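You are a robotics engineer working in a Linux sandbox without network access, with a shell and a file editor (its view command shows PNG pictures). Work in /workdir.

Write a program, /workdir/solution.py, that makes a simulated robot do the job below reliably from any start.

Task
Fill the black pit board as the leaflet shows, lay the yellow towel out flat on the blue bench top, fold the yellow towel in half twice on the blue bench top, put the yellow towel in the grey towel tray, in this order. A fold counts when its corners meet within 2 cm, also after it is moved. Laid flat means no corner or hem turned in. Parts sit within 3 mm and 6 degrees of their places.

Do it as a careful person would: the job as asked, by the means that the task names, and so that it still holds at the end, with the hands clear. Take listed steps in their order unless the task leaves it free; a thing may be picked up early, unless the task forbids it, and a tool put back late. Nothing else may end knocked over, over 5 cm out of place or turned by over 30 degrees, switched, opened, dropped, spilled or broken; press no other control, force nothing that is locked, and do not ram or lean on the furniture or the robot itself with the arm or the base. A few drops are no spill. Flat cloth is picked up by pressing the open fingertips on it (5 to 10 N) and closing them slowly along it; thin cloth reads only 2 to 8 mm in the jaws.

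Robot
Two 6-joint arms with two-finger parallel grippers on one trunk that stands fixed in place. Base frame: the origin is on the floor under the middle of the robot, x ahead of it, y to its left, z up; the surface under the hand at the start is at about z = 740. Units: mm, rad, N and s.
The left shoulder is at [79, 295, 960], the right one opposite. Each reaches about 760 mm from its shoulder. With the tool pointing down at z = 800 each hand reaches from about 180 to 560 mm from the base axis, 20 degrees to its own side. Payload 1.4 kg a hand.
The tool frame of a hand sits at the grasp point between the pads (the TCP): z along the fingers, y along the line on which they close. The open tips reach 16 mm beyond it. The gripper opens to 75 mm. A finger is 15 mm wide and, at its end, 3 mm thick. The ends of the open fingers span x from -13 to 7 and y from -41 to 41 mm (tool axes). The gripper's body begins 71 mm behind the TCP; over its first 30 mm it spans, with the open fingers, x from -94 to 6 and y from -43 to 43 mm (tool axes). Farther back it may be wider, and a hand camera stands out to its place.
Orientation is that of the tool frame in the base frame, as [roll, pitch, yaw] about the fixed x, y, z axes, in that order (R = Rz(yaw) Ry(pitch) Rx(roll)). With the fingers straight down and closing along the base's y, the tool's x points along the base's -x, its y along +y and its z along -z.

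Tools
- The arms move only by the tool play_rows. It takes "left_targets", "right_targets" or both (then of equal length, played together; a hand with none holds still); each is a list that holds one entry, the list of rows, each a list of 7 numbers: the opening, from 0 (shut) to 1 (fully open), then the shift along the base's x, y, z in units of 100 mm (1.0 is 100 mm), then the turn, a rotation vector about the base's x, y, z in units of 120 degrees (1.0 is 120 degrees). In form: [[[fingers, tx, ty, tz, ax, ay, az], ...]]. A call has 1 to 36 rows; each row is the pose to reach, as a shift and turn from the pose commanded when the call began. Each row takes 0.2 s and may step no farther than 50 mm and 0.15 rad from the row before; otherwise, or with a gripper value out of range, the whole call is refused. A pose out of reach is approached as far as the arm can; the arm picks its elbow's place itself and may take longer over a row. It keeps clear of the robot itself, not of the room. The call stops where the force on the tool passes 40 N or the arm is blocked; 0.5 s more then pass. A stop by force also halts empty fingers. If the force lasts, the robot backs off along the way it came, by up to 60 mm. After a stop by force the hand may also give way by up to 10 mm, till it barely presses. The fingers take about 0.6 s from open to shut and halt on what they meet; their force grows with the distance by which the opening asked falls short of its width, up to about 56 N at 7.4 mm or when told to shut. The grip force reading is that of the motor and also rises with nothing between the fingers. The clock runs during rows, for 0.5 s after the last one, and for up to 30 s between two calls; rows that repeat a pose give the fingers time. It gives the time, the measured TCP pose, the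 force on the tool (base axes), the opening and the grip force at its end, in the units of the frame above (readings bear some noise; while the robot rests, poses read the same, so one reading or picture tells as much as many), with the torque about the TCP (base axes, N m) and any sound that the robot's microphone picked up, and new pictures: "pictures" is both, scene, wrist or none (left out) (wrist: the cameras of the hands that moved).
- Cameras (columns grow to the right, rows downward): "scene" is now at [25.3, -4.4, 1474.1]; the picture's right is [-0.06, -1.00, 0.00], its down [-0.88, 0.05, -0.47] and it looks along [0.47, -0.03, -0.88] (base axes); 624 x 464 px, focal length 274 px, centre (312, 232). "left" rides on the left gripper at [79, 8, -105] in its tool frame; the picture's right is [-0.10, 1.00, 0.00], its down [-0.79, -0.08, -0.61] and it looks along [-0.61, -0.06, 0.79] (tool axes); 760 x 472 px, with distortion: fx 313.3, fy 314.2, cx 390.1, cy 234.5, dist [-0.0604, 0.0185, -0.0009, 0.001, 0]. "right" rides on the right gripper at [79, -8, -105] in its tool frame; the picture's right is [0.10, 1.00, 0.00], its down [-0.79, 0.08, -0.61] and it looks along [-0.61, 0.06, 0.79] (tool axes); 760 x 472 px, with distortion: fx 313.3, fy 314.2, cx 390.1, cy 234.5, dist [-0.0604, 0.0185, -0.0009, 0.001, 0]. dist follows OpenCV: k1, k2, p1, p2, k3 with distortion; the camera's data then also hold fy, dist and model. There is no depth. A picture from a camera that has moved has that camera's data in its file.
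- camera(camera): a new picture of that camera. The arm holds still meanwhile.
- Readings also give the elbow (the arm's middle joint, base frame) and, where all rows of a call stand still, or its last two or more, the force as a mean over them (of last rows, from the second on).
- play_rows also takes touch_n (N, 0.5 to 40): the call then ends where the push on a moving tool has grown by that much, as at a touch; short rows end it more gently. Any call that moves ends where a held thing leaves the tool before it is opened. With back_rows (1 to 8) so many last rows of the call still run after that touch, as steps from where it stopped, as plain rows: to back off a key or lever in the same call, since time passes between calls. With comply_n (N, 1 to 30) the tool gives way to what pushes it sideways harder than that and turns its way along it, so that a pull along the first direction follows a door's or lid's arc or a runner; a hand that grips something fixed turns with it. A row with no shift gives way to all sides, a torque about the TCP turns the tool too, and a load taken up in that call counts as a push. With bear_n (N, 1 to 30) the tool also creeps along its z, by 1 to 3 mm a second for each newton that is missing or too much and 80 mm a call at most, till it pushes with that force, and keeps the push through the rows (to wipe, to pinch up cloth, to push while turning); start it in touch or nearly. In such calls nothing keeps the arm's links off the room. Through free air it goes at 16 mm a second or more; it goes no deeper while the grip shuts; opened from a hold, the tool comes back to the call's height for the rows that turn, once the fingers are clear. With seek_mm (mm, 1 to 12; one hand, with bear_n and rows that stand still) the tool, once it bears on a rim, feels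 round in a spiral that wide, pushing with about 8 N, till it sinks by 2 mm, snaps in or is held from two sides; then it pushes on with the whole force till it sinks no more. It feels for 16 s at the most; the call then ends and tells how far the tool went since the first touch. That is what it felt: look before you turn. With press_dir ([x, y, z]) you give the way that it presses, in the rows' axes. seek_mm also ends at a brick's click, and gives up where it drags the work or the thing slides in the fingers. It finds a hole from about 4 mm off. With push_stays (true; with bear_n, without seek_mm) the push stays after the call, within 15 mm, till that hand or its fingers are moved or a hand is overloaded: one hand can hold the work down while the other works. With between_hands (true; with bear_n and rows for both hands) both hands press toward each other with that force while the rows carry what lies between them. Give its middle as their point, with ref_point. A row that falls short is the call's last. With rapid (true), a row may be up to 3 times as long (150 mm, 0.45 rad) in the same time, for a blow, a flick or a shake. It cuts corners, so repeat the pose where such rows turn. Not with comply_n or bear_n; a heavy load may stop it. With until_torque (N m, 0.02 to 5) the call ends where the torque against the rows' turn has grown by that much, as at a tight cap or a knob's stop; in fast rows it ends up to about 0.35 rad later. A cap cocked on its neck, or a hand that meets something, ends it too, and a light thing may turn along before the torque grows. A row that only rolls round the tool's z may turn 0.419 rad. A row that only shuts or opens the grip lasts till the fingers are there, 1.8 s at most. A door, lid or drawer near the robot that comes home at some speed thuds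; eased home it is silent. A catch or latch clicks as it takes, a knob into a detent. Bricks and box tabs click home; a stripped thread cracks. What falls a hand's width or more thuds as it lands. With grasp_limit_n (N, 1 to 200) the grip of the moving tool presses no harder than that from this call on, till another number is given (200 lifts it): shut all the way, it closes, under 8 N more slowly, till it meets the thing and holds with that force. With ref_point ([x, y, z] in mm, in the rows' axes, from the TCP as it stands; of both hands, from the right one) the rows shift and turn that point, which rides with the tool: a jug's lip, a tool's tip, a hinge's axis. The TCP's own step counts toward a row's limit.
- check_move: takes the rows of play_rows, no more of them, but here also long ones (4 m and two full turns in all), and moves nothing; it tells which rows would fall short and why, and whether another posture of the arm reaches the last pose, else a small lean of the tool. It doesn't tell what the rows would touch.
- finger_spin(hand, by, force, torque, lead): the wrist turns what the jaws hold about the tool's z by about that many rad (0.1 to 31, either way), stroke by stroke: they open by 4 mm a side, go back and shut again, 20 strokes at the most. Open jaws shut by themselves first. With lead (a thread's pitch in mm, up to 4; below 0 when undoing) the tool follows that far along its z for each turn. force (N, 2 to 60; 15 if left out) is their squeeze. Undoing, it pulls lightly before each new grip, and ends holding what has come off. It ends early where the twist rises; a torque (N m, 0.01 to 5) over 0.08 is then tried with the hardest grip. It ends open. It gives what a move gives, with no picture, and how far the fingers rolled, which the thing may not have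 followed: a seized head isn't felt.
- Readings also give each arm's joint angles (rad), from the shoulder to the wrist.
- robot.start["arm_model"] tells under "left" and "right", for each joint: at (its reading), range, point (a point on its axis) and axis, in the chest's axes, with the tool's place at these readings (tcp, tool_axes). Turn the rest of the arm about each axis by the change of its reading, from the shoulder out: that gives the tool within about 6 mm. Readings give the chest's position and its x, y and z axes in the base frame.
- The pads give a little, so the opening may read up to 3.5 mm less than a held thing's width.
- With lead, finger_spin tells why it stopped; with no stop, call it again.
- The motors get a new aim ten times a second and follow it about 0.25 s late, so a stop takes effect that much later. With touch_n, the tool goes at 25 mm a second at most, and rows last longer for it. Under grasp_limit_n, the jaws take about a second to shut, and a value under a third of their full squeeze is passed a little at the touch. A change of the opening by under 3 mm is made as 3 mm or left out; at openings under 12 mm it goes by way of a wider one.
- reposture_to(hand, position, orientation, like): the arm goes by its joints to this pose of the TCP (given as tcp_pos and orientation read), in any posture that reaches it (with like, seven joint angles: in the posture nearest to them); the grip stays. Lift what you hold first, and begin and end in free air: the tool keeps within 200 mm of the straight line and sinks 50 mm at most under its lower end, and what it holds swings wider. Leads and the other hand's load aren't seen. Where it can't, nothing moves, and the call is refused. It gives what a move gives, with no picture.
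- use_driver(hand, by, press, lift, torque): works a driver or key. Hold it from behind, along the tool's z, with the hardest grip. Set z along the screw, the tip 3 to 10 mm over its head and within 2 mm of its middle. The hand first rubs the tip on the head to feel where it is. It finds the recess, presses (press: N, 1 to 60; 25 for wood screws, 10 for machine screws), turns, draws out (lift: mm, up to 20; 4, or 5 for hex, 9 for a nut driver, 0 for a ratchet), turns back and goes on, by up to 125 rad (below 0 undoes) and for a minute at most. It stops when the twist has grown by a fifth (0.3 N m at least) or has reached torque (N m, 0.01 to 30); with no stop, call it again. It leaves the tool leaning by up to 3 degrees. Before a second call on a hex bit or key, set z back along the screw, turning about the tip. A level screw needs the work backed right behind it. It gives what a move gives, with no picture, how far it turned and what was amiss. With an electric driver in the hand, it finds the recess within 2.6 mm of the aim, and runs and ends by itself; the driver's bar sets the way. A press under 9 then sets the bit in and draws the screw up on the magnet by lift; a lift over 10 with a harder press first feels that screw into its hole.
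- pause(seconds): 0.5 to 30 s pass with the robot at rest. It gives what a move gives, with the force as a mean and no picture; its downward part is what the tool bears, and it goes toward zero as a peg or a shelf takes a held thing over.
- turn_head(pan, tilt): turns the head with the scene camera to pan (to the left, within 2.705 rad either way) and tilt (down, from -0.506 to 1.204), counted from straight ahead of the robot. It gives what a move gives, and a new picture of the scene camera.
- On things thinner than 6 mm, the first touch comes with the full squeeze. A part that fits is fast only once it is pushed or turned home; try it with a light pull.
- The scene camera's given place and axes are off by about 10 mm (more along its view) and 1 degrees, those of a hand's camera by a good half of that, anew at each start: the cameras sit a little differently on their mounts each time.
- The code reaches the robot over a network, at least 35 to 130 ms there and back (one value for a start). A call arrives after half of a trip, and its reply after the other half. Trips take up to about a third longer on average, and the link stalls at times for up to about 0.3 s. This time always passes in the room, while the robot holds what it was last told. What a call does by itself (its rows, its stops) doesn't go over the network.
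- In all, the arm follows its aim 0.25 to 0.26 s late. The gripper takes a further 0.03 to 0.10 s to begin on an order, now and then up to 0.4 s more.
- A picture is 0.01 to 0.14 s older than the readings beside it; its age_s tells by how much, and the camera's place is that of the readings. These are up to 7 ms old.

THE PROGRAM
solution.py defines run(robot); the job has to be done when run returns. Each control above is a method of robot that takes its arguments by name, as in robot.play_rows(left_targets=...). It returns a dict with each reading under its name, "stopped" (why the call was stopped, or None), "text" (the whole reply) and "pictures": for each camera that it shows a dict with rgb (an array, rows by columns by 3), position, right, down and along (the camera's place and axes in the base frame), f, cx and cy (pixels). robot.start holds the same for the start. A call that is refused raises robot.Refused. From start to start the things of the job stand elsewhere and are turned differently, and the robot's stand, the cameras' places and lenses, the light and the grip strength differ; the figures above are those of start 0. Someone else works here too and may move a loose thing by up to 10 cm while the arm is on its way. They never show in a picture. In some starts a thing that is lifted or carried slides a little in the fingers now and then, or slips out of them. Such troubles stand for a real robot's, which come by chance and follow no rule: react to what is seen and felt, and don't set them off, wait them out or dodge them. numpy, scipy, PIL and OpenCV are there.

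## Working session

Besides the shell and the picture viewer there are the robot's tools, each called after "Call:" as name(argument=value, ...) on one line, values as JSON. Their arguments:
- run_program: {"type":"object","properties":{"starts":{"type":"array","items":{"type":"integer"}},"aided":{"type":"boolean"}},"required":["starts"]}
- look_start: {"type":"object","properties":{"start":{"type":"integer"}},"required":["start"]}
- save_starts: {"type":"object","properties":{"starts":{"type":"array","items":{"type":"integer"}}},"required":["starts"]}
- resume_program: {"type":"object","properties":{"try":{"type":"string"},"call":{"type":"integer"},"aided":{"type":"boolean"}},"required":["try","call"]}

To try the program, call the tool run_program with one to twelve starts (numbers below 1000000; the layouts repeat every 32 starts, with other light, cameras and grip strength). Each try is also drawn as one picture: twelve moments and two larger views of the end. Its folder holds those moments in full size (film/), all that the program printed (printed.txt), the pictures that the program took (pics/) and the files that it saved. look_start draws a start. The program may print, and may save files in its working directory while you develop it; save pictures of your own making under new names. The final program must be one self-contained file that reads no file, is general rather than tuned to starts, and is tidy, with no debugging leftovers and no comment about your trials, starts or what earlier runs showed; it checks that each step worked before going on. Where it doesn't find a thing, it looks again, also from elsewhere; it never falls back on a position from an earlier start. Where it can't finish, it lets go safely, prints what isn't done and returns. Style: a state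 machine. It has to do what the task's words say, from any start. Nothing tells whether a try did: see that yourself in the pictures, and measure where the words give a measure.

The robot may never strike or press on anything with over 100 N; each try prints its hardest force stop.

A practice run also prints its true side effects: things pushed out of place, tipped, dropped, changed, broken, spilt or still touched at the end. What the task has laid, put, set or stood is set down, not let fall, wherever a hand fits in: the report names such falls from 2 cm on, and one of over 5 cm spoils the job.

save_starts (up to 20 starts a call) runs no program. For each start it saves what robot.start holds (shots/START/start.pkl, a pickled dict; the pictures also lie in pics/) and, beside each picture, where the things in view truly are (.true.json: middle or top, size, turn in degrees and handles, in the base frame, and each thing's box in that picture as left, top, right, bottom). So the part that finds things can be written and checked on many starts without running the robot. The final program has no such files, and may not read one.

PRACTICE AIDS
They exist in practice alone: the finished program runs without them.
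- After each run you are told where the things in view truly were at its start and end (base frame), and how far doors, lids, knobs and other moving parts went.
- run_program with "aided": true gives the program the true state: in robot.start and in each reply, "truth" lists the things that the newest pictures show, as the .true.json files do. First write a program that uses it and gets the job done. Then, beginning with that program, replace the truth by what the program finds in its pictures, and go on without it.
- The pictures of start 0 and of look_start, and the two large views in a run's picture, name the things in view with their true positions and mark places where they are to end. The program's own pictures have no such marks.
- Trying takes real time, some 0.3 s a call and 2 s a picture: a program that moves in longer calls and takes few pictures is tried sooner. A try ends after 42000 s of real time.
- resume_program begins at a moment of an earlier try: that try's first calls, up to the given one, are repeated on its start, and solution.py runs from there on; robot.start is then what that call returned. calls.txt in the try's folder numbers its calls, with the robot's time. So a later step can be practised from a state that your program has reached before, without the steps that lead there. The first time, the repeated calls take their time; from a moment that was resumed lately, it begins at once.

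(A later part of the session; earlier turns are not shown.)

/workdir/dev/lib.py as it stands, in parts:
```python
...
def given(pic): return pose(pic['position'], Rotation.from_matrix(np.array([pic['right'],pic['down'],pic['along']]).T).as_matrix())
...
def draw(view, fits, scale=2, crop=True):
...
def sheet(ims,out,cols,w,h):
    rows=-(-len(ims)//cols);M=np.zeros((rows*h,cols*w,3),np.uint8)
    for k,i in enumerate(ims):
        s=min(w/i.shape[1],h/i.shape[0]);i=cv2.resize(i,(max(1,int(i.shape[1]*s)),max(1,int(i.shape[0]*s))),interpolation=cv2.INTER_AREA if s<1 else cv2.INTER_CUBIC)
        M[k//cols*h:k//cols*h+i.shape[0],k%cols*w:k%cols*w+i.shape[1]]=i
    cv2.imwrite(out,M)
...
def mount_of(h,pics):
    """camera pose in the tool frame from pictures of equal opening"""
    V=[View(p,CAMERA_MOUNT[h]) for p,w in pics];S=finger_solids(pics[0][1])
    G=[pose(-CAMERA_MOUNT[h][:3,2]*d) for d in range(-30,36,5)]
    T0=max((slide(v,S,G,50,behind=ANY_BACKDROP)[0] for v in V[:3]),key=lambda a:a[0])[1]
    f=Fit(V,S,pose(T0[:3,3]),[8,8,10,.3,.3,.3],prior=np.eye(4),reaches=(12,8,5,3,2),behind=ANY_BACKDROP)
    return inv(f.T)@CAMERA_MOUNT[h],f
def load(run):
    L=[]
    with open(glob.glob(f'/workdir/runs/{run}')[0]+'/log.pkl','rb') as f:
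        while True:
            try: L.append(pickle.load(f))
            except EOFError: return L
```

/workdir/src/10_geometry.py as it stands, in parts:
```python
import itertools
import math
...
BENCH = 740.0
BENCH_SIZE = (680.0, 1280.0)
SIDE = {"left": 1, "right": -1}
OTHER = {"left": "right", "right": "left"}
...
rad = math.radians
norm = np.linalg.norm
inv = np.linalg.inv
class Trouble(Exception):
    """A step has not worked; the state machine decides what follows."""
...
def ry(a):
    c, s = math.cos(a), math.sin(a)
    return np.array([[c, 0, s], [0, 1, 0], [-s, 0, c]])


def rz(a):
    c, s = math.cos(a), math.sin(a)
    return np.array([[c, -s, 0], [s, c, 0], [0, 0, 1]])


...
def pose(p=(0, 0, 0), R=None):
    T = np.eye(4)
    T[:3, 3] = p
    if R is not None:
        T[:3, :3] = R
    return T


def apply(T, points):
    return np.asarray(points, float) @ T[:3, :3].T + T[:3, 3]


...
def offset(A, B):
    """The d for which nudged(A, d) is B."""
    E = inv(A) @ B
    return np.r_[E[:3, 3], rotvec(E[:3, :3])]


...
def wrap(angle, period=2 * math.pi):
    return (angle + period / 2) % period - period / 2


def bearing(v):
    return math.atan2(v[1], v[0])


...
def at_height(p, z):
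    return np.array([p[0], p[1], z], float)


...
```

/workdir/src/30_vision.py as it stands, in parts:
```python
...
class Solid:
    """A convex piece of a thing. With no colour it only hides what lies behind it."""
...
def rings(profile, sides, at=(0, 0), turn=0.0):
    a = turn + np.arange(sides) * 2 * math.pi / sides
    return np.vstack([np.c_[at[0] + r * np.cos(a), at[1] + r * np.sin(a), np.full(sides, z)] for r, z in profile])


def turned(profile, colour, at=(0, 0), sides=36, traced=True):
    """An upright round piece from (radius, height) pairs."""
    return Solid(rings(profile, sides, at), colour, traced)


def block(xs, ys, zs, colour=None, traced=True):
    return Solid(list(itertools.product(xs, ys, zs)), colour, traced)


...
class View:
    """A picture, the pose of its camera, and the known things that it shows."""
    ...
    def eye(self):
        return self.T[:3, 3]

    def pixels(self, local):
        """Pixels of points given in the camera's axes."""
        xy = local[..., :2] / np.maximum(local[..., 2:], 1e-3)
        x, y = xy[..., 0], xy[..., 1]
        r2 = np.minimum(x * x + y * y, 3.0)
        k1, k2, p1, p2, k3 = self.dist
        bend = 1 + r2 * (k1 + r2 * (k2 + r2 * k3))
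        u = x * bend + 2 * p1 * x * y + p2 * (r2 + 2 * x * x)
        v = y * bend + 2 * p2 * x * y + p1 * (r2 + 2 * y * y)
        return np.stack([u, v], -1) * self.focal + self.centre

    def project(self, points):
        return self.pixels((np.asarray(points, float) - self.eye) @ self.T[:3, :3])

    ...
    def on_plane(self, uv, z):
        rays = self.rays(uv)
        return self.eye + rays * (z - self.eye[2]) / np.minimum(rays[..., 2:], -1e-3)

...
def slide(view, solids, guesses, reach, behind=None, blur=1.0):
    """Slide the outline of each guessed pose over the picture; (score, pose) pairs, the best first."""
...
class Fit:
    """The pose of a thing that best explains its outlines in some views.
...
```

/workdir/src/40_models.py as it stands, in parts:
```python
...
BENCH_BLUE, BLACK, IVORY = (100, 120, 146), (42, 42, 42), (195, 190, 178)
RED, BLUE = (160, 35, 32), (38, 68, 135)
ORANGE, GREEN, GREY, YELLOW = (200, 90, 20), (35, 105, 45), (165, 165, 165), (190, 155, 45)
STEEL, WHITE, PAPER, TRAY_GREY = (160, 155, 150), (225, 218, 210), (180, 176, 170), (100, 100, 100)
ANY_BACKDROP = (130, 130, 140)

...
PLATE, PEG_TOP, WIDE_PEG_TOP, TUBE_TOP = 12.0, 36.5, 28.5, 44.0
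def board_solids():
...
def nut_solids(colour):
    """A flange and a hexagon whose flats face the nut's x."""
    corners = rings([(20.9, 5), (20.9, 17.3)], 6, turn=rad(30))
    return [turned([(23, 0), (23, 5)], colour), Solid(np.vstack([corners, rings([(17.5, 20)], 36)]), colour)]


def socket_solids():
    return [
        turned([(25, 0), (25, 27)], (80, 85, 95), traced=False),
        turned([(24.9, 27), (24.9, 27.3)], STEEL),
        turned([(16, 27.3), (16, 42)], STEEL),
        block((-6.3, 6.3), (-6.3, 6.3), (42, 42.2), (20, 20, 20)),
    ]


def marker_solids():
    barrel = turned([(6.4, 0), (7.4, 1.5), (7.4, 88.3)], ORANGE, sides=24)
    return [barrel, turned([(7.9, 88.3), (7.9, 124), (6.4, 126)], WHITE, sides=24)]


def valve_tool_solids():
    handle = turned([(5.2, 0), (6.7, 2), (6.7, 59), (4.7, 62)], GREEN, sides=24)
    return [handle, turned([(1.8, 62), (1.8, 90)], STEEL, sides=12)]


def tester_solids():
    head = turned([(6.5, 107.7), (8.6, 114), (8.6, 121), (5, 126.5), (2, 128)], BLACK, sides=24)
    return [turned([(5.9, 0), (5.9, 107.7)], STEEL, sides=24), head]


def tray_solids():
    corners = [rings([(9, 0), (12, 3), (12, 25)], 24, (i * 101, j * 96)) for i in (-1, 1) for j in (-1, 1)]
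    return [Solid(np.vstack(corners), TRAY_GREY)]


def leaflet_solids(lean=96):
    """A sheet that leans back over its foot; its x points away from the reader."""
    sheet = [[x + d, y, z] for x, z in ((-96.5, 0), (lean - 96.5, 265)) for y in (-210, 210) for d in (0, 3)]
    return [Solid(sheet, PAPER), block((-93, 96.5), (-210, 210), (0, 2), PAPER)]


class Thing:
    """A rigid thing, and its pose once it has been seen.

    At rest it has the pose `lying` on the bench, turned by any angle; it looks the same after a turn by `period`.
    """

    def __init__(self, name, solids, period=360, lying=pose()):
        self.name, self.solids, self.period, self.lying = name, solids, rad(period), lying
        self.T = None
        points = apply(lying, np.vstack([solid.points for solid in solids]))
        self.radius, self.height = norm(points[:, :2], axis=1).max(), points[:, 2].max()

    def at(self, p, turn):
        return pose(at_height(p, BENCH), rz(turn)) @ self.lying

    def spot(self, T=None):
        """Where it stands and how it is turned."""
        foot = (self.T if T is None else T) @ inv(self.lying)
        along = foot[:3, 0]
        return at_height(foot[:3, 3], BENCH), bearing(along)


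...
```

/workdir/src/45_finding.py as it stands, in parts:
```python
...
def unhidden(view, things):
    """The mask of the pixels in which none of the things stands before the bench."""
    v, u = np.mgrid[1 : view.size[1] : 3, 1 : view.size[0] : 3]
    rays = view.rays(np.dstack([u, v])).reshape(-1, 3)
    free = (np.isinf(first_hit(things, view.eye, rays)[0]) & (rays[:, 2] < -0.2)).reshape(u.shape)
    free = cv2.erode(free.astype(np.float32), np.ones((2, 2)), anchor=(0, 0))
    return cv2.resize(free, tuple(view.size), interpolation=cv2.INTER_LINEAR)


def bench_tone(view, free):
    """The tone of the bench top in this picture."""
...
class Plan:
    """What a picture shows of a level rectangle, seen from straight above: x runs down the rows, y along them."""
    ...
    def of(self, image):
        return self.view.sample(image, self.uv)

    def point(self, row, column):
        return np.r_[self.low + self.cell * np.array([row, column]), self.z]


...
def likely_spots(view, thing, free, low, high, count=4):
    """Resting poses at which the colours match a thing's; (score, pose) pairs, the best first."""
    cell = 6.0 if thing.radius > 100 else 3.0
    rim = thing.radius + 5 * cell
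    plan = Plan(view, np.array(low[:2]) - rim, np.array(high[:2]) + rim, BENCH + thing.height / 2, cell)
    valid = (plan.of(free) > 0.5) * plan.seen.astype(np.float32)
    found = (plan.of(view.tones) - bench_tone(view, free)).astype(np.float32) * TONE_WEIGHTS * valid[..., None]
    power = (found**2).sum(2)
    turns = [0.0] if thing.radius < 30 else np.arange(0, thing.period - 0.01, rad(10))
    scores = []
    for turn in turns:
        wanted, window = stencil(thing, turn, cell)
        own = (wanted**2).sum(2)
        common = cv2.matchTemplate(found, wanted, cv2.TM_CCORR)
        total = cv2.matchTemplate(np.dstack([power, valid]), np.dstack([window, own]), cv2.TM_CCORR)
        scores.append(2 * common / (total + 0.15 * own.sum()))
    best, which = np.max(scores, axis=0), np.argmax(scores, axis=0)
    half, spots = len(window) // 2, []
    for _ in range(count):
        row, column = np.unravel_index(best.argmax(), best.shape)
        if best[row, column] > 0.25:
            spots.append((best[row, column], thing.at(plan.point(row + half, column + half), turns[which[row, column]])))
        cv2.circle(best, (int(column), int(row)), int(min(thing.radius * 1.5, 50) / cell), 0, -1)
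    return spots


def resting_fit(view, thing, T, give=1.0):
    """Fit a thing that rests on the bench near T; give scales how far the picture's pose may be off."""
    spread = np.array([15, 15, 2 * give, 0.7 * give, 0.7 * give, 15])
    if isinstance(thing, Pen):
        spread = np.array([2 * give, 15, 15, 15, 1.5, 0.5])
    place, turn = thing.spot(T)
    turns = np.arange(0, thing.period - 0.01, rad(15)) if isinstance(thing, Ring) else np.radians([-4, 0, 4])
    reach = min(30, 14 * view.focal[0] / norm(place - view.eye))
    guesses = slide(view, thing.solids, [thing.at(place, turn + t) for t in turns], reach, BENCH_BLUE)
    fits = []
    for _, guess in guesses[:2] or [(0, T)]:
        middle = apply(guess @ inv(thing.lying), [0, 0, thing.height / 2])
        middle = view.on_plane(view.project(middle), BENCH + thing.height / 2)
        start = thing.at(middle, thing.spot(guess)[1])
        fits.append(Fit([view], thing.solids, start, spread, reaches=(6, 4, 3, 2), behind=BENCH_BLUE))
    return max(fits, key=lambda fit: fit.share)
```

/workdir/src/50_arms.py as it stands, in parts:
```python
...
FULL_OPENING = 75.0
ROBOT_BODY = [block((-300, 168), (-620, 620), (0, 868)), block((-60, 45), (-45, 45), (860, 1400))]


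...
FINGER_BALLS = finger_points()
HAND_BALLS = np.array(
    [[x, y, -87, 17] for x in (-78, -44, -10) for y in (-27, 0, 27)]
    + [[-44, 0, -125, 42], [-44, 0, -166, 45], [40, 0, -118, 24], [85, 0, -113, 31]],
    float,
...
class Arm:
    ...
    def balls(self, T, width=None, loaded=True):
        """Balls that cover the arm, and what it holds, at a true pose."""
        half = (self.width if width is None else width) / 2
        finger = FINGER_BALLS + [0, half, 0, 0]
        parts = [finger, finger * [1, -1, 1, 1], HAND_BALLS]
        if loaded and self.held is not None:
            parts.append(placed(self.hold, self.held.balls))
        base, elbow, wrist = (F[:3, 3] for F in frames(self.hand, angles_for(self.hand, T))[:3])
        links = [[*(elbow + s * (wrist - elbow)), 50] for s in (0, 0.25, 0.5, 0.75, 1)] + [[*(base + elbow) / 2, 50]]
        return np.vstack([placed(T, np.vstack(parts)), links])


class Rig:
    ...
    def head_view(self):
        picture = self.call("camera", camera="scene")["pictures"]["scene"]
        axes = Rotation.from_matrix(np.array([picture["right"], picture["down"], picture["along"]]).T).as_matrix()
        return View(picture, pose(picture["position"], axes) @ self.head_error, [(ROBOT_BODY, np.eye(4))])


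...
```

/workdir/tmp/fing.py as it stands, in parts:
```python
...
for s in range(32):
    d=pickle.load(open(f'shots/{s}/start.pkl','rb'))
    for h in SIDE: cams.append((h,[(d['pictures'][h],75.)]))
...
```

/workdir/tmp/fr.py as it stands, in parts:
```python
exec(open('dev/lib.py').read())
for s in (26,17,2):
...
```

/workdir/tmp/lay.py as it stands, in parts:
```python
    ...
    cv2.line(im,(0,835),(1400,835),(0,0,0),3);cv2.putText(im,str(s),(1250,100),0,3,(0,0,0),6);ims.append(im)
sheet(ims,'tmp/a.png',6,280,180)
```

```bash
cd /workdir; python - <<'E'
s=open('/workdir/src/10_geometry.py').read()
s=s.replace("BENCH_SIZE = (680.0, 1280.0)\n","BENCH_HALF = np.array([350.0, 650.0])\n")
open('/workdir/src/10_geometry.py','w').write(s)
s=open('/workdir/src/40_models.py').read()
s=s.replace("def leaflet_solids(lean=96):","def leaflet_solids():").replace("(lean - 96.5, 265)","(43.5, 265)")
a=s.index('class Thing')
s=s[:a]+'''BENCH_TOP = [block((-350, 350), (-650, 650), (-0.5, 0), BENCH_BLUE)]
WALLS = [block((350, 450), (-2000, 2000), (-700, 1500)), block((-1500, 450), (650, 750), (-700, 1500))]
ROBOT_BODY = [block((-300, 168), (-480, 480), (0, 868)), block((-60, 45), (-45, 45), (860, 1400))]


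class Thing:
    """A rigid thing, and its pose once it has been seen.

    At rest it has the pose `lying` on the bench, turned any way; it looks the same after a turn by `period`.
    """

    def __init__(self, name, solids, period=360, lying=pose()):
        self.name, self.solids, self.period, self.lying = name, solids, rad(period), lying
        self.T = None
        points = apply(lying, np.vstack([solid.points for solid in solids]))
        self.radius, self.height = norm(points[:, :2], axis=1).max(), points[:, 2].max()

    def at(self, p, turn):
        return pose(at_height(p, BENCH), rz(turn)) @ self.lying

    def spot(self, T=None):
        """Where it rests and how it is turned."""
        foot = (self.T if T is None else T) @ inv(self.lying)
        return at_height(foot[:3, 3], BENCH), bearing(foot[:3, 0])

    def middle(self, T=None):
        return apply((self.T if T is None else T) @ inv(self.lying), [0, 0, self.height / 2])


class Ring(Thing):
    """A nut or the socket: it goes over a peg and is held from above, clear of its flange."""

    def __init__(self, name, solids, period, width, flange, pegs, peg_top):
        super().__init__(name, solids, period)
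        self.width, self.flange, self.depth = width, flange, peg_top - PLATE
        self.seats, self.seat = [np.array([x, y, PLATE]) for x, y in pegs], None
        centres = rings([(self.radius - 10, 10), (width / 2 - 8, self.height - 10)], 8)
        self.balls = np.c_[centres, np.full(16, 10)]


class Pen(Thing):
    """A tool that stands in a tube; its z runs from its lower to its upper end, past two places to hold it."""

    def __init__(self, name, solids, width, grips, tube):
        self.length = max(solid.high[2] for solid in solids)
        super().__init__(name, solids, 360, pose([-self.length / 2, 0, width / 2], ry(rad(90))))
        self.width, self.grips, self.depth = width, grips, TUBE_TOP - PLATE
        self.seats, self.seat = [np.array([tube, 42, PLATE])], None
        self.balls = np.array([[0, 0, z, width / 2] for z in np.linspace(width / 2, self.length - 6, 12)])


def kit():
    """The loose parts in the order of the leaflet."""
    nuts = [
        Ring(f"{name} wheel nut", nut_solids(colour), 60, 36, 5, [(x, -40), (x, 40)], PEG_TOP)
        for name, colour, x in (("red", RED, -84), ("blue", BLUE, 84))
        for _ in range(2)
    ]
    return nuts + [
        Ring("socket", socket_solids(), 90, 32, 27.3, [(0, -38)], WIDE_PEG_TOP),
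        Pen("valve tool", valve_tool_solids(), 13, (14, 51), 0),
        Pen("paint marker", marker_solids(), 15, (28, 72), -38),
        Pen("pressure tester", tester_solids(), 12, (28, 68), 38),
    ]
'''
open('/workdir/src/40_models.py','w').write(s)
s=open('/workdir/src/50_arms.py').read()
s=s.replace("ROBOT_BODY = [block((-300, 168), (-620, 620), (0, 868)), block((-60, 45), (-45, 45), (860, 1400))]\n","")
s=s.replace('''HAND_BALLS = np.array(
    [[x, y, -87, 17] for x in (-78, -44, -10) for y in (-27, 0, 27)]
    + [[-44, 0, -125, 42], [-44, 0, -166, 45], [40, 0, -118, 24], [85, 0, -113, 31]],''','''HAND_BALLS = np.array(
    [[x, y, -87, 21] for x in (-78, -44, -10) for y in (-27, 0, 27)]
    + [[-44, 0, -125, 47], [-44, 0, -166, 50], [40, 0, -118, 28], [85, 0, -113, 35]],''')
s=s.replace("s * (wrist - elbow)), 50]","s * (wrist - elbow)), 55]").replace("(base + elbow) / 2, 50]","(base + elbow) / 2, 55]")
s=s.replace('''        return View(picture, pose(picture["position"], axes) @ self.head_error, [(ROBOT_BODY, np.eye(4))])''','''        return View(picture, pose(picture["position"], axes) @ self.head_error)''')
open('/workdir/src/50_arms.py','w').write(s)

s=open('/workdir/src/45_finding.py').read()
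s=s.replace('''        middle = apply(guess @ inv(thing.lying), [0, 0, thing.height / 2])
        middle = view.on_plane(view.project(middle), BENCH + thing.height / 2)
''','''        middle = view.on_plane(view.project(thing.middle(guess)), BENCH + thing.height / 2)
''')
s=s.replace("rad(10))\n    scores","rad(10))\n    scores")
s+='''

def yellow(view):
    """How much each pixel looks like the towel, from 0 to 1."""
    red, blue = view.tones[..., 1], view.tones[..., 2]
    return np.clip((-blue - 0.35) / 0.4, 0, 1) * (red > -0.15) * (red < 0.2 - 0.3 * blue)


def towel_outline(view, free, z=BENCH + 4):
    """The rim of the largest yellow patch, as points at height z."""
    mask = cv2.morphologyEx((yellow(view) * free > 0.5).astype(np.uint8), cv2.MORPH_OPEN, np.ones((3, 3)))
    rims = cv2.findContours(mask, cv2.RETR_EXTERNAL, cv2.CHAIN_APPROX_NONE)[0]
    rims = [view.on_plane(rim[:, 0], z) for rim in rims if len(rim) > 20]
    rim = max(rims, key=area, default=None)
    return rim if rim is not None and area(rim) > 4000 else None


def area(polygon):
    return cv2.contourArea(polygon[:, :2].astype(np.float32))


class Scene:
    """What is known of the bench and the things on it."""

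    def __init__(self):
        self.bench, self.leaflet = Thing("bench", BENCH_TOP), Thing("leaflet", leaflet_solids())
        self.board, self.tray = Thing("pit board", board_solids()), Thing("tray", tray_solids(), 180)
        self.heap, self.parts = None, kit()

    def things(self, *but):
        """All that has been seen, as (solids, pose) pairs."""
        for part in self.parts:
            if part.seat is not None:
                part.T = self.board.T @ part.seat
        known = [self.board, self.tray, self.leaflet, self.heap, *self.parts]
        return [(ROBOT_BODY, pose())] + [(t.solids, t.T) for t in known if t and t.T is not None and t not in but]

    def obstacles(self, *but):
        return self.things(*but) + ([] if self.bench.T is None else [(WALLS, self.bench.T)])

    def bounds(self):
        return self.bench.T[:2, 3] - BENCH_HALF, self.bench.T[:2, 3] + BENCH_HALF

    def open_bench(self, view, *but):
        """The mask of the pixels that should show bare bench."""
        free = unhidden(view, view.things + self.things(*but))
        v, u = np.mgrid[1 : view.size[1] : 3, 1 : view.size[0] : 3]
        on_top = (abs(view.on_plane(np.dstack([u, v]), BENCH) - self.bench.T[:3, 3])[..., :2] < BENCH_HALF).all(2)
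        return free * cv2.resize(on_top.astype(np.float32), tuple(view.size))

    def find_bench(self, view):
        """Find the bench top; gives the view's pose, set right by that level rectangle."""
        view = view.among(self.things())
        plan = Plan(view, (100, -1100), (1150, 1100), BENCH, 5.0)
        tones = plan.of(view.tones) - bench_tone(view, unhidden(view, view.things))
        blue = (norm(tones[..., 1:], axis=2) < 0.1) & plan.seen
        rows, columns = np.flatnonzero(blue.sum(1) > 40), np.flatnonzero(blue.sum(0) > 25)
        if not len(rows) or not len(columns):
            raise Trouble("the bench top is not to be seen")
        guess = pose(plan.point(rows[-1], (columns[0] + columns[-1]) / 2) - [BENCH_HALF[0], 0, 0])
        guess = slide(view, BENCH_TOP, [guess], 24, GREY)[0][1]
        fit = Fit([view], BENCH_TOP, guess, [30, 30, 20, 1.5, 1.5, 1.5], pose(guess[:3, 3]), (12, 8, 5, 3, 2), (120,) * 3)
        if fit.share < 0.4:
            raise Trouble("the bench's edges are unclear")
        self.bench.T = pose(at_height(fit.T[:3, 3], BENCH))
        return self.bench.T @ inv(fit.T) @ view.T

    def find(self, view, thing, near=None, within=130, least=0.6):
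        """Look for a resting thing in a view, all over the bench or near a point; gives its outline's fit."""
        low, high = self.bounds() if near is None else (near[:2] - within, near[:2] + within)
        spots = likely_spots(view, thing, self.open_bench(view, thing), low, high, 3)
        if near is not None:
            spots.sort(key=lambda spot: norm(thing.spot(spot[1])[0] - near) / 400 - spot[0])
        for _, T in spots:
            fit = resting_fit(view.among(self.things(thing)), thing, T)
            if fit.share > least and fit.count > 20:
                return fit
        return None

    def find_leaflet(self, view):
        view, solids = view.among(self.things(self.leaflet)), self.leaflet.solids
        behind = self.board.spot()[0] + [250, 0, 0]
        guesses = [pose(behind + [0, y, 0], rz(rad(turn))) for y in (-160, 0, 160) for turn in (-8, 0, 8)]
        fit = resting_fit(view, self.leaflet, slide(view, solids, guesses, 50, BENCH_BLUE)[0][1])
        if fit.share < 0.4:
            raise Trouble("the leaflet is not to be seen")
        self.leaflet.T = fit.T

    def find_heap(self, view):
        """Note where the crumpled towel is in the way."""
        rim = towel_outline(view, self.open_bench(view, self.heap, self.tray), BENCH + 15)
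        self.heap = None
        if rim is not None:
            middle = at_height(rim.mean(0), BENCH)
            foot = (rim - middle) * [1, 1, 0]
            self.heap = Thing("towel", [Solid(np.vstack([0.9 * foot, 0.5 * foot + [0, 0, 65]]))])
            self.heap.T = pose(middle)

    def glimpse(self, view, parts):
        """Note the likeliest place of each part; a closer look has to confirm it."""
        for part in parts:
            part.T = None
        for part in sorted(parts, key=lambda part: part.name in ("socket", "pressure tester")):
            spots = likely_spots(view, part, self.open_bench(view), *self.bounds(), 1)
            if spots and spots[0][0] > 0.4:
                part.T = spots[0][1]
'''
open('/workdir/src/45_finding.py','w').write(s)
s=open('/workdir/src/30_vision.py').read()
s=s.replace('''    def pixels(self, local):''','''    def among(self, things):
        """The same view with more known things in it."""
        view = copy.copy(self)
        view.things = self.things + list(things)
        return view

    def pixels(self, local):''')
open('/workdir/src/30_vision.py','w').write(s)
s=open('/workdir/src/10_geometry.py').read()
s=s.replace("import itertools","import copy\nimport itertools")
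open('/workdir/src/10_geometry.py','w').write(s)
E
cat > tmp/sv.py <<'E'
exec(open('dev/lib.py').read())
def survey(v):
    S=Scene();v.T=S.find_bench(v);S.board.T=S.find(v,S.board).T;S.find_leaflet(v);S.find_heap(v);f=S.find(v,S.tray,least=.3);S.tray.T=f.T;S.glimpse(v,S.parts);return S,f
if __name__=='__main__':
  for s in (0,1,6,7,9,10,13,17,20,26,29,30):
    L=load(f'007_start{s}');d=L[1][2];p=d['pictures']['scene'];v=View(p,given(p));TR=d['truth'];t0=time.time()
    S,f=survey(v);out=f'{s} tray {f.share:.2f} '
    for th in [S.board,S.tray,S.leaflet,S.heap]+S.parts:
        if th.T is None: out+=f' {th.name} NONE';continue
        p=th.spot()[0];e=min(([p[0]-t['centre'][0],p[1]-t['centre'][1],t['yaw'] if 'yaw' in t else 0] for t in TR if t['name'].endswith(th.name) and 'centre' in t),key=lambda e:norm(e[:2]),default=[0,0,0])
        out+=f' {th.name[:3]} {e[0]:.0f},{e[1]:.0f}'+(f' {np.degrees(wrap(th.spot()[1]-rad(e[2])+np.pi/2)):.0f};' if isinstance(th,Pen) else ';')
    print(out,'%.1fs'%(time.time()-t0))
    for k,h in((2,'left'),(3,'right')):
        M,f=mount_of(h,[(L[k][2]['pictures'][h],75.)]);p0=pickle.load(open(f'shots/{s}/start.pkl','rb'))['pictures'][h];M2,f2=mount_of(h,[(p0,75.)])
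        if s<8: print('    ',h,round(f.share,2),f.count,M[:3,3],round(f2.share,2),M2[:3,3]-M[:3,3],np.degrees(offset(M,M2)[3:]))
E
python tmp/sv.py
```

```text
0 tray 0.55  pit 2,7; tra 0,0; lea 0,0; tow 5,-8; red -2,4; red 1,7; blu -1,5; blu -1,2; soc 317,-149; val -3,8 -179; pai 272,210 -103; pre 581,-149 7; 3.7s
     left 1.0 135 [  84.68    4.24 -110.3 ] 0.62 [-0.12 -0.13 -0.49] [0.12 0.05 0.  ]
     right 1.0 159 [  79.34   -8.03 -100.8 ] 0.92 [ 0.06  0.07 -0.14] [-0.03 -0.02  0.03]
1 tray 0.44  pit -17,-9; tra 0,0; lea 0,0; tow -9,-22; red -21,-12; red -20,-12; blu -22,-11; blu -20,-12; soc -9,-3; val -14,16 10; pai 314,114 78; pre 312,459 -171; 3.4s
     left 1.0 164 [ 82.06   5.68 -97.44] 0.9 [-0.12  0.03 -0.18] [ 0.09 -0.02 -0.03]
     right 1.0 170 [ 73.05 -10.34 -95.2 ] 0.87 [-0.07 -0.01  0.08] [0.   0.02 0.  ]
6 tray 0.48  pit 25,-8; tra 0,0; lea 0,0; tow 32,-2; red 24,-12; red 22,-9; blu 21,-12; blu 21,-11; soc 31,-3; val 25,-9 -168; pai 391,168 91; pre 27,-11 5; 3.7s
     left 0.99 129 [  78.58    8.56 -113.53] 0.7 [-0.07  0.07 -0.  ] [-0.01 -0.04  0.02]
     right 1.0 170 [ 76.21  -7.35 -96.31] 0.89 [ 0.08 -0.23 -0.15] [-0.08  0.06 -0.09]
7 tray 0.47  pit 11,-8; tra 0,0; lea 0,0; tow 2,-15; red 9,-11; red 8,-10; blu 6,-11; blu 5,-9; soc 16,0; val 9,-8 -173; pai 292,183 -91; pre 322,717 -168; 3.6s
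     left 1.0 143 [  79.24   10.29 -106.99] 0.78 [ 0.03  0.13 -0.1 ] [-0.05 -0.05  0.02]
     right 1.0 151 [  75.97   -8.65 -103.54] 0.85 [ 0.05  0.08 -0.14] [-0.01 -0.03  0.01]
9 tray 0.47  pit -12,-2; tra 0,0; lea 0,0; tow -8,-3; red -17,-6; red -15,-3; blu -16,-4; blu -18,-3; soc 2,-0; val 399,-87 -72; pai 281,122 110; pre 505,240 161; 3.6s
10 tray 0.53  pit -2,4; tra 0,0; lea 0,0; tow 4,16; red -4,0; red -1,3; blu -1,5; blu 1,2; soc 7,5; val 8,34 10; pai 301,328 117; pre 546,80 14; 3.6s
13 tray 0.52  pit 18,-24; tra 0,0; lea 0,0; tow 21,-26; red 14,-25; red 13,-25; blu 12,-26; blu 14,-27; soc 25,-29; val 3,-1 8; pai 209,141 57; pre 353,562 -16; 3.6s
17 tray 0.56  pit 5,8; tra 0,0; lea 0,0; tow -6,12; red 2,6; red 0,7; blu 2,7; blu -3,5; soc 18,16; val 3,8 -172; pai 3,6 1; pre 392,341 96; 3.4s
20 tray 0.48  pit 7,23; tra 0,0; lea 0,0; tow 14,18; red 3,20; red 4,22; blu 5,20; blu 2,19; soc 21,28; val 6,20 -167; pai 198,225 -105; pre 231,750 162; 3.4s
26 tray 0.57  pit 4,-1; tra 0,0; lea 0,0; tow 6,8; red 16,-688; red wheel nut NONE blu 1,-2; blu 2,-1; soc 399,115; val 199,-21 -83; pai 167,233 -105; pre 364,734 8; 3.5s
29 tray 0.56  pit -14,4; tra 0,0; lea 0,0; tow -10,-2; red -16,2; red wheel nut NONE blu -19,2; blu -17,5; soc 326,10; val 378,8 -54; pai 89,316 79; pre 556,-73 24; 3.6s
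30 tray 0.49  pit 5,15; tra 0,0; lea 0,0; tow 10,16; red 2,12; red -0,10; blu -0,9; blu -0,8; soc 14,19; val -10,36 7; pai 3,15 2; pre 367,533 -170; 3.6s
```

```bash
cd /workdir; cat > tmp/t.py <<'E'
exec(open('tmp/sv.py').read().split("if __name__")[0])
ims=[]
for s in (26,29):
    L=load(f'007_start{s}');d=L[1][2];p=d['pictures']['scene'];v=View(p,given(p));S,f=survey(v)
    free=S.open_bench(v,*S.parts);im=(v.rgb*(.3+.7*free[...,None])*1.4).clip(0,255).astype(np.uint8)[...,::-1].copy()
    for th in S.parts:
        if th.T is not None: cv2.putText(im,th.name[:2],tuple(v.project(th.middle()).astype(int).tolist()),0,.3,(0,255,255))
    ims.append(cv2.resize(im[90:340,120:624],None,fx=1.6,fy=1.6));print(bench_tone(v,free),[round(x[0],2) for x in likely_spots(v,S.parts[0],free,*S.bounds(),4)])
for s in (26,29):
    L=load(f'007_start{s}');d=L[1][2];p=d['pictures']['scene'];v=View(p,given(p));S,f=survey(v);ims.append(draw(f.edges[0][0],[f],5))
sheet(ims,'tmp/a.png',2,800,400)
E
python tmp/t.py
```

```text
[ 2.71 -0.07  0.08] [np.float32(0.51), np.float32(0.39), np.float32(0.37), np.float32(0.32)]
[ 2.95 -0.02  0.03] [np.float32(0.79), np.float32(0.52), np.float32(0.38), np.float32(0.37)]
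```

View /workdir/tmp/a.png

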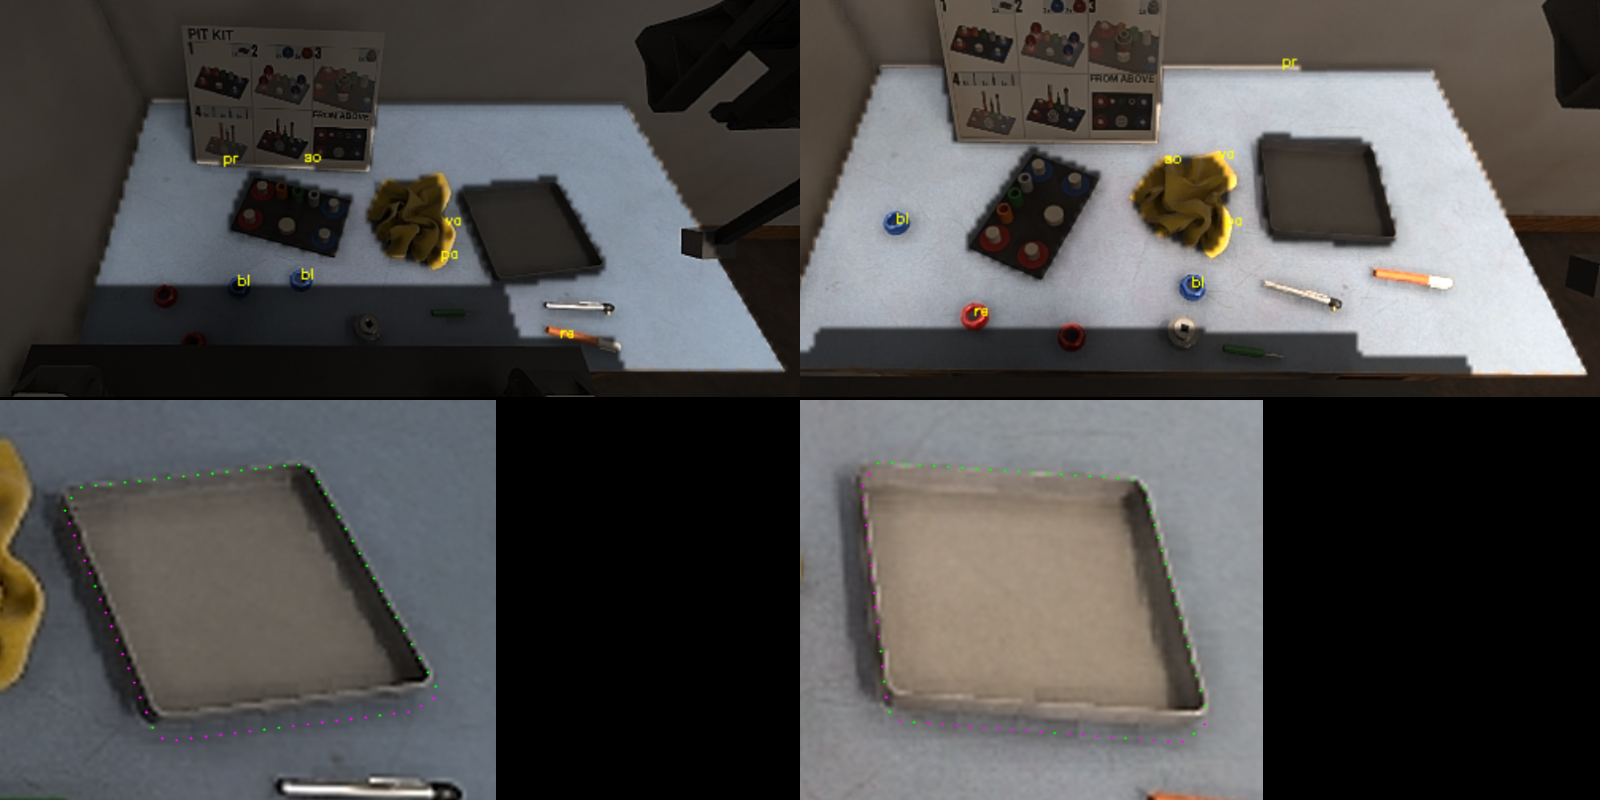

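```bash
cd /workdir; python - <<'E'
s=open('/workdir/src/40_models.py').read()
s=s.replace("ROBOT_BODY = [block((-300, 168), (-480, 480), (0, 868)), block((-60, 45), (-45, 45), (860, 1400))]","PLATFORM = [block((-300, 168), (-480, 480), (0, 868))]\nHEAD_POLE = [block((-90, 60), (-60, 60), (860, 1520))]")
a=s.index('def tray_solids');b=s.index('def leaflet_solids')
s=s[:a]+'''def tray_solids():
    def slab(bottom, top):
        return np.vstack([rings([(9, bottom), (9, top)], 16, (i * 104, j * 99)) for i in (-1, 1) for j in (-1, 1)])

    return [Solid(slab(0, 24.5), MIRRORED, traced=False), Solid(slab(24.5, 25), TRAY_GREY)]


'''+s[b:]
s=s.replace("(80, 85, 95), traced=False","MIRRORED, traced=False").replace("(180, 176, 170), (100, 100, 100)","(180, 176, 170), (118, 116, 112)")
s=s.replace("ANY_BACKDROP = (130, 130, 140)","MIRRORED, ANY_BACKDROP = (85, 95, 110), (130, 130, 140)")
open('/workdir/src/40_models.py','w').write(s)
s=open('/workdir/src/45_finding.py').read()
s=s.replace("[(ROBOT_BODY, pose())] +","[(PLATFORM, pose())] +").replace("return self.things(*but) + ([] if","return self.things(*but) + [(HEAD_POLE, pose())] + ([] if")
s=s.replace("np.ones((2, 2)), anchor=(0, 0))","np.ones((3, 3)))").replace("total + 0.15 * own.sum()","total + 0.3 * own.sum()")
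s=s.replace("        return free * cv2.resize(on_top.astype(np.float32), tuple(view.size))","        return free * cv2.resize(cv2.erode(on_top.astype(np.float32), np.ones((3, 3))), tuple(view.size))")
s=s.replace('''    valid = (plan.of(free) > 0.5) * plan.seen.astype(np.float32)''','''    towel = cv2.dilate(cv2.erode(yellow(view).astype(np.float32), np.ones((5, 5))), np.ones((11, 11)))
    valid = (plan.of(free * (towel < 0.5)) > 0.5) * plan.seen.astype(np.float32)''')
s=s.replace('''    turns = np.arange(0, thing.period - 0.01, rad(15)) if isinstance(thing, Ring) else np.radians([-4, 0, 4])
''','''    turns = np.radians([-4, 0, 4, 176, 180, 184] if isinstance(thing, Pen) else [-4, 0, 4])
    if isinstance(thing, Ring):
        turns = np.arange(0, thing.period - 0.01, rad(15))
''').replace("guesses[:2] or","guesses[:3] or")
open('/workdir/src/45_finding.py','w').write(s)
E
sed -i 's/if s<8: print/if 0: print/; s/    for k,h in((2/    for k,h in ()and((2/' tmp/sv.py; python tmp/sv.py
```

```text
0 tray 0.53  pit 2,7; tra 0,0; lea 0,0; tow 5,-8; red -2,4; red -2,4; blu -1,5; blu -1,2; soc 5,13; val 0,5 -169; pai -1,3 -3; pre 5,1 7; 3.8s
1 tray 0.54  pit -17,-9; tra 0,0; lea 0,0; tow -9,-22; red -21,-12; red -20,-12; blu -22,-11; blu -20,-12; soc -9,-3; val -14,16 10; pai -19,-12 -2; pre -15,-15 9; 3.6s
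6 tray 0.58  pit 25,-8; tra 0,0; lea 0,0; tow 32,-2; red 24,-12; red 22,-9; blu 21,-11; blu 21,-12; soc 31,-3; val 25,-9 -168; pai 25,-9 1; pre 27,-11 5; 3.5s
7 tray 0.93  pit 11,-8; tra 0,0; lea 0,0; tow 2,-15; red 9,-11; red 8,-10; blu 6,-11; blu 5,-9; soc 16,0; val 9,-8 -173; pai 10,-9 -1; pre 13,-12 2; 3.5s
9 tray 0.66  pit -12,-2; tra 0,0; lea 0,0; tow -8,-3; red -17,-6; red -15,-3; blu -16,-4; blu -18,-3; soc 2,-0; val -9,24 8; pai -13,-4 -0; pre -8,-3 1; 3.4s
10 tray 0.68  pit -2,4; tra 0,0; lea 0,0; tow 4,15; red -4,0; red -1,3; blu -1,5; blu 4,2; soc 7,5; val 8,34 10; pai 7,1 -3; pre 9,2 4; 3.2s
13 tray 0.89  pit 18,-24; tra 0,0; lea 0,0; tow 21,-26; red 14,-25; red 13,-25; blu 12,-26; blu 14,-27; soc 25,-29; val 3,-1 8; pai 17,-24 -3; pre 20,-26 4; 3.2s
17 tray 0.50  pit 5,8; tra 0,0; lea 0,0; tow -6,12; red 2,6; red 0,7; blu 2,7; blu 0,8; soc 18,13; val 3,8 -172; pai 3,6 1; pre 8,5 6; 3.1s
20 tray 0.78  pit 7,23; tra 0,0; lea 0,0; tow 14,18; red 3,20; red 4,22; blu 5,20; blu 2,19; soc 21,28; val 6,20 -167; pai 6,21 5; pre 9,21 2; 3.1s
26 tray 0.76  pit 4,-1; tra 0,0; lea 0,0; tow 6,8; red 0,-4; red 16,-688; blu -2,-2; blu -1,-4; soc 6,-5; val 1,-3 -173; paint marker NONE pre 4,-7 8; 3.2s
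29 tray 0.71  pit -14,4; tra 0,0; lea 0,0; tow -10,-2; red -16,2; red -15,3; blu -19,2; blu -17,5; soc -10,-2; val -15,2 -174; pai -13,1 -1; pre -11,-1 4; 3.4s
30 tray 0.58  pit 5,15; tra 0,0; lea 0,0; tow 10,16; red 2,12; red -0,10; blu -0,8; blu -0,9; soc 11,19; val -10,36 7; pai 3,15 2; pre -53,-40 100; 3.5s
```

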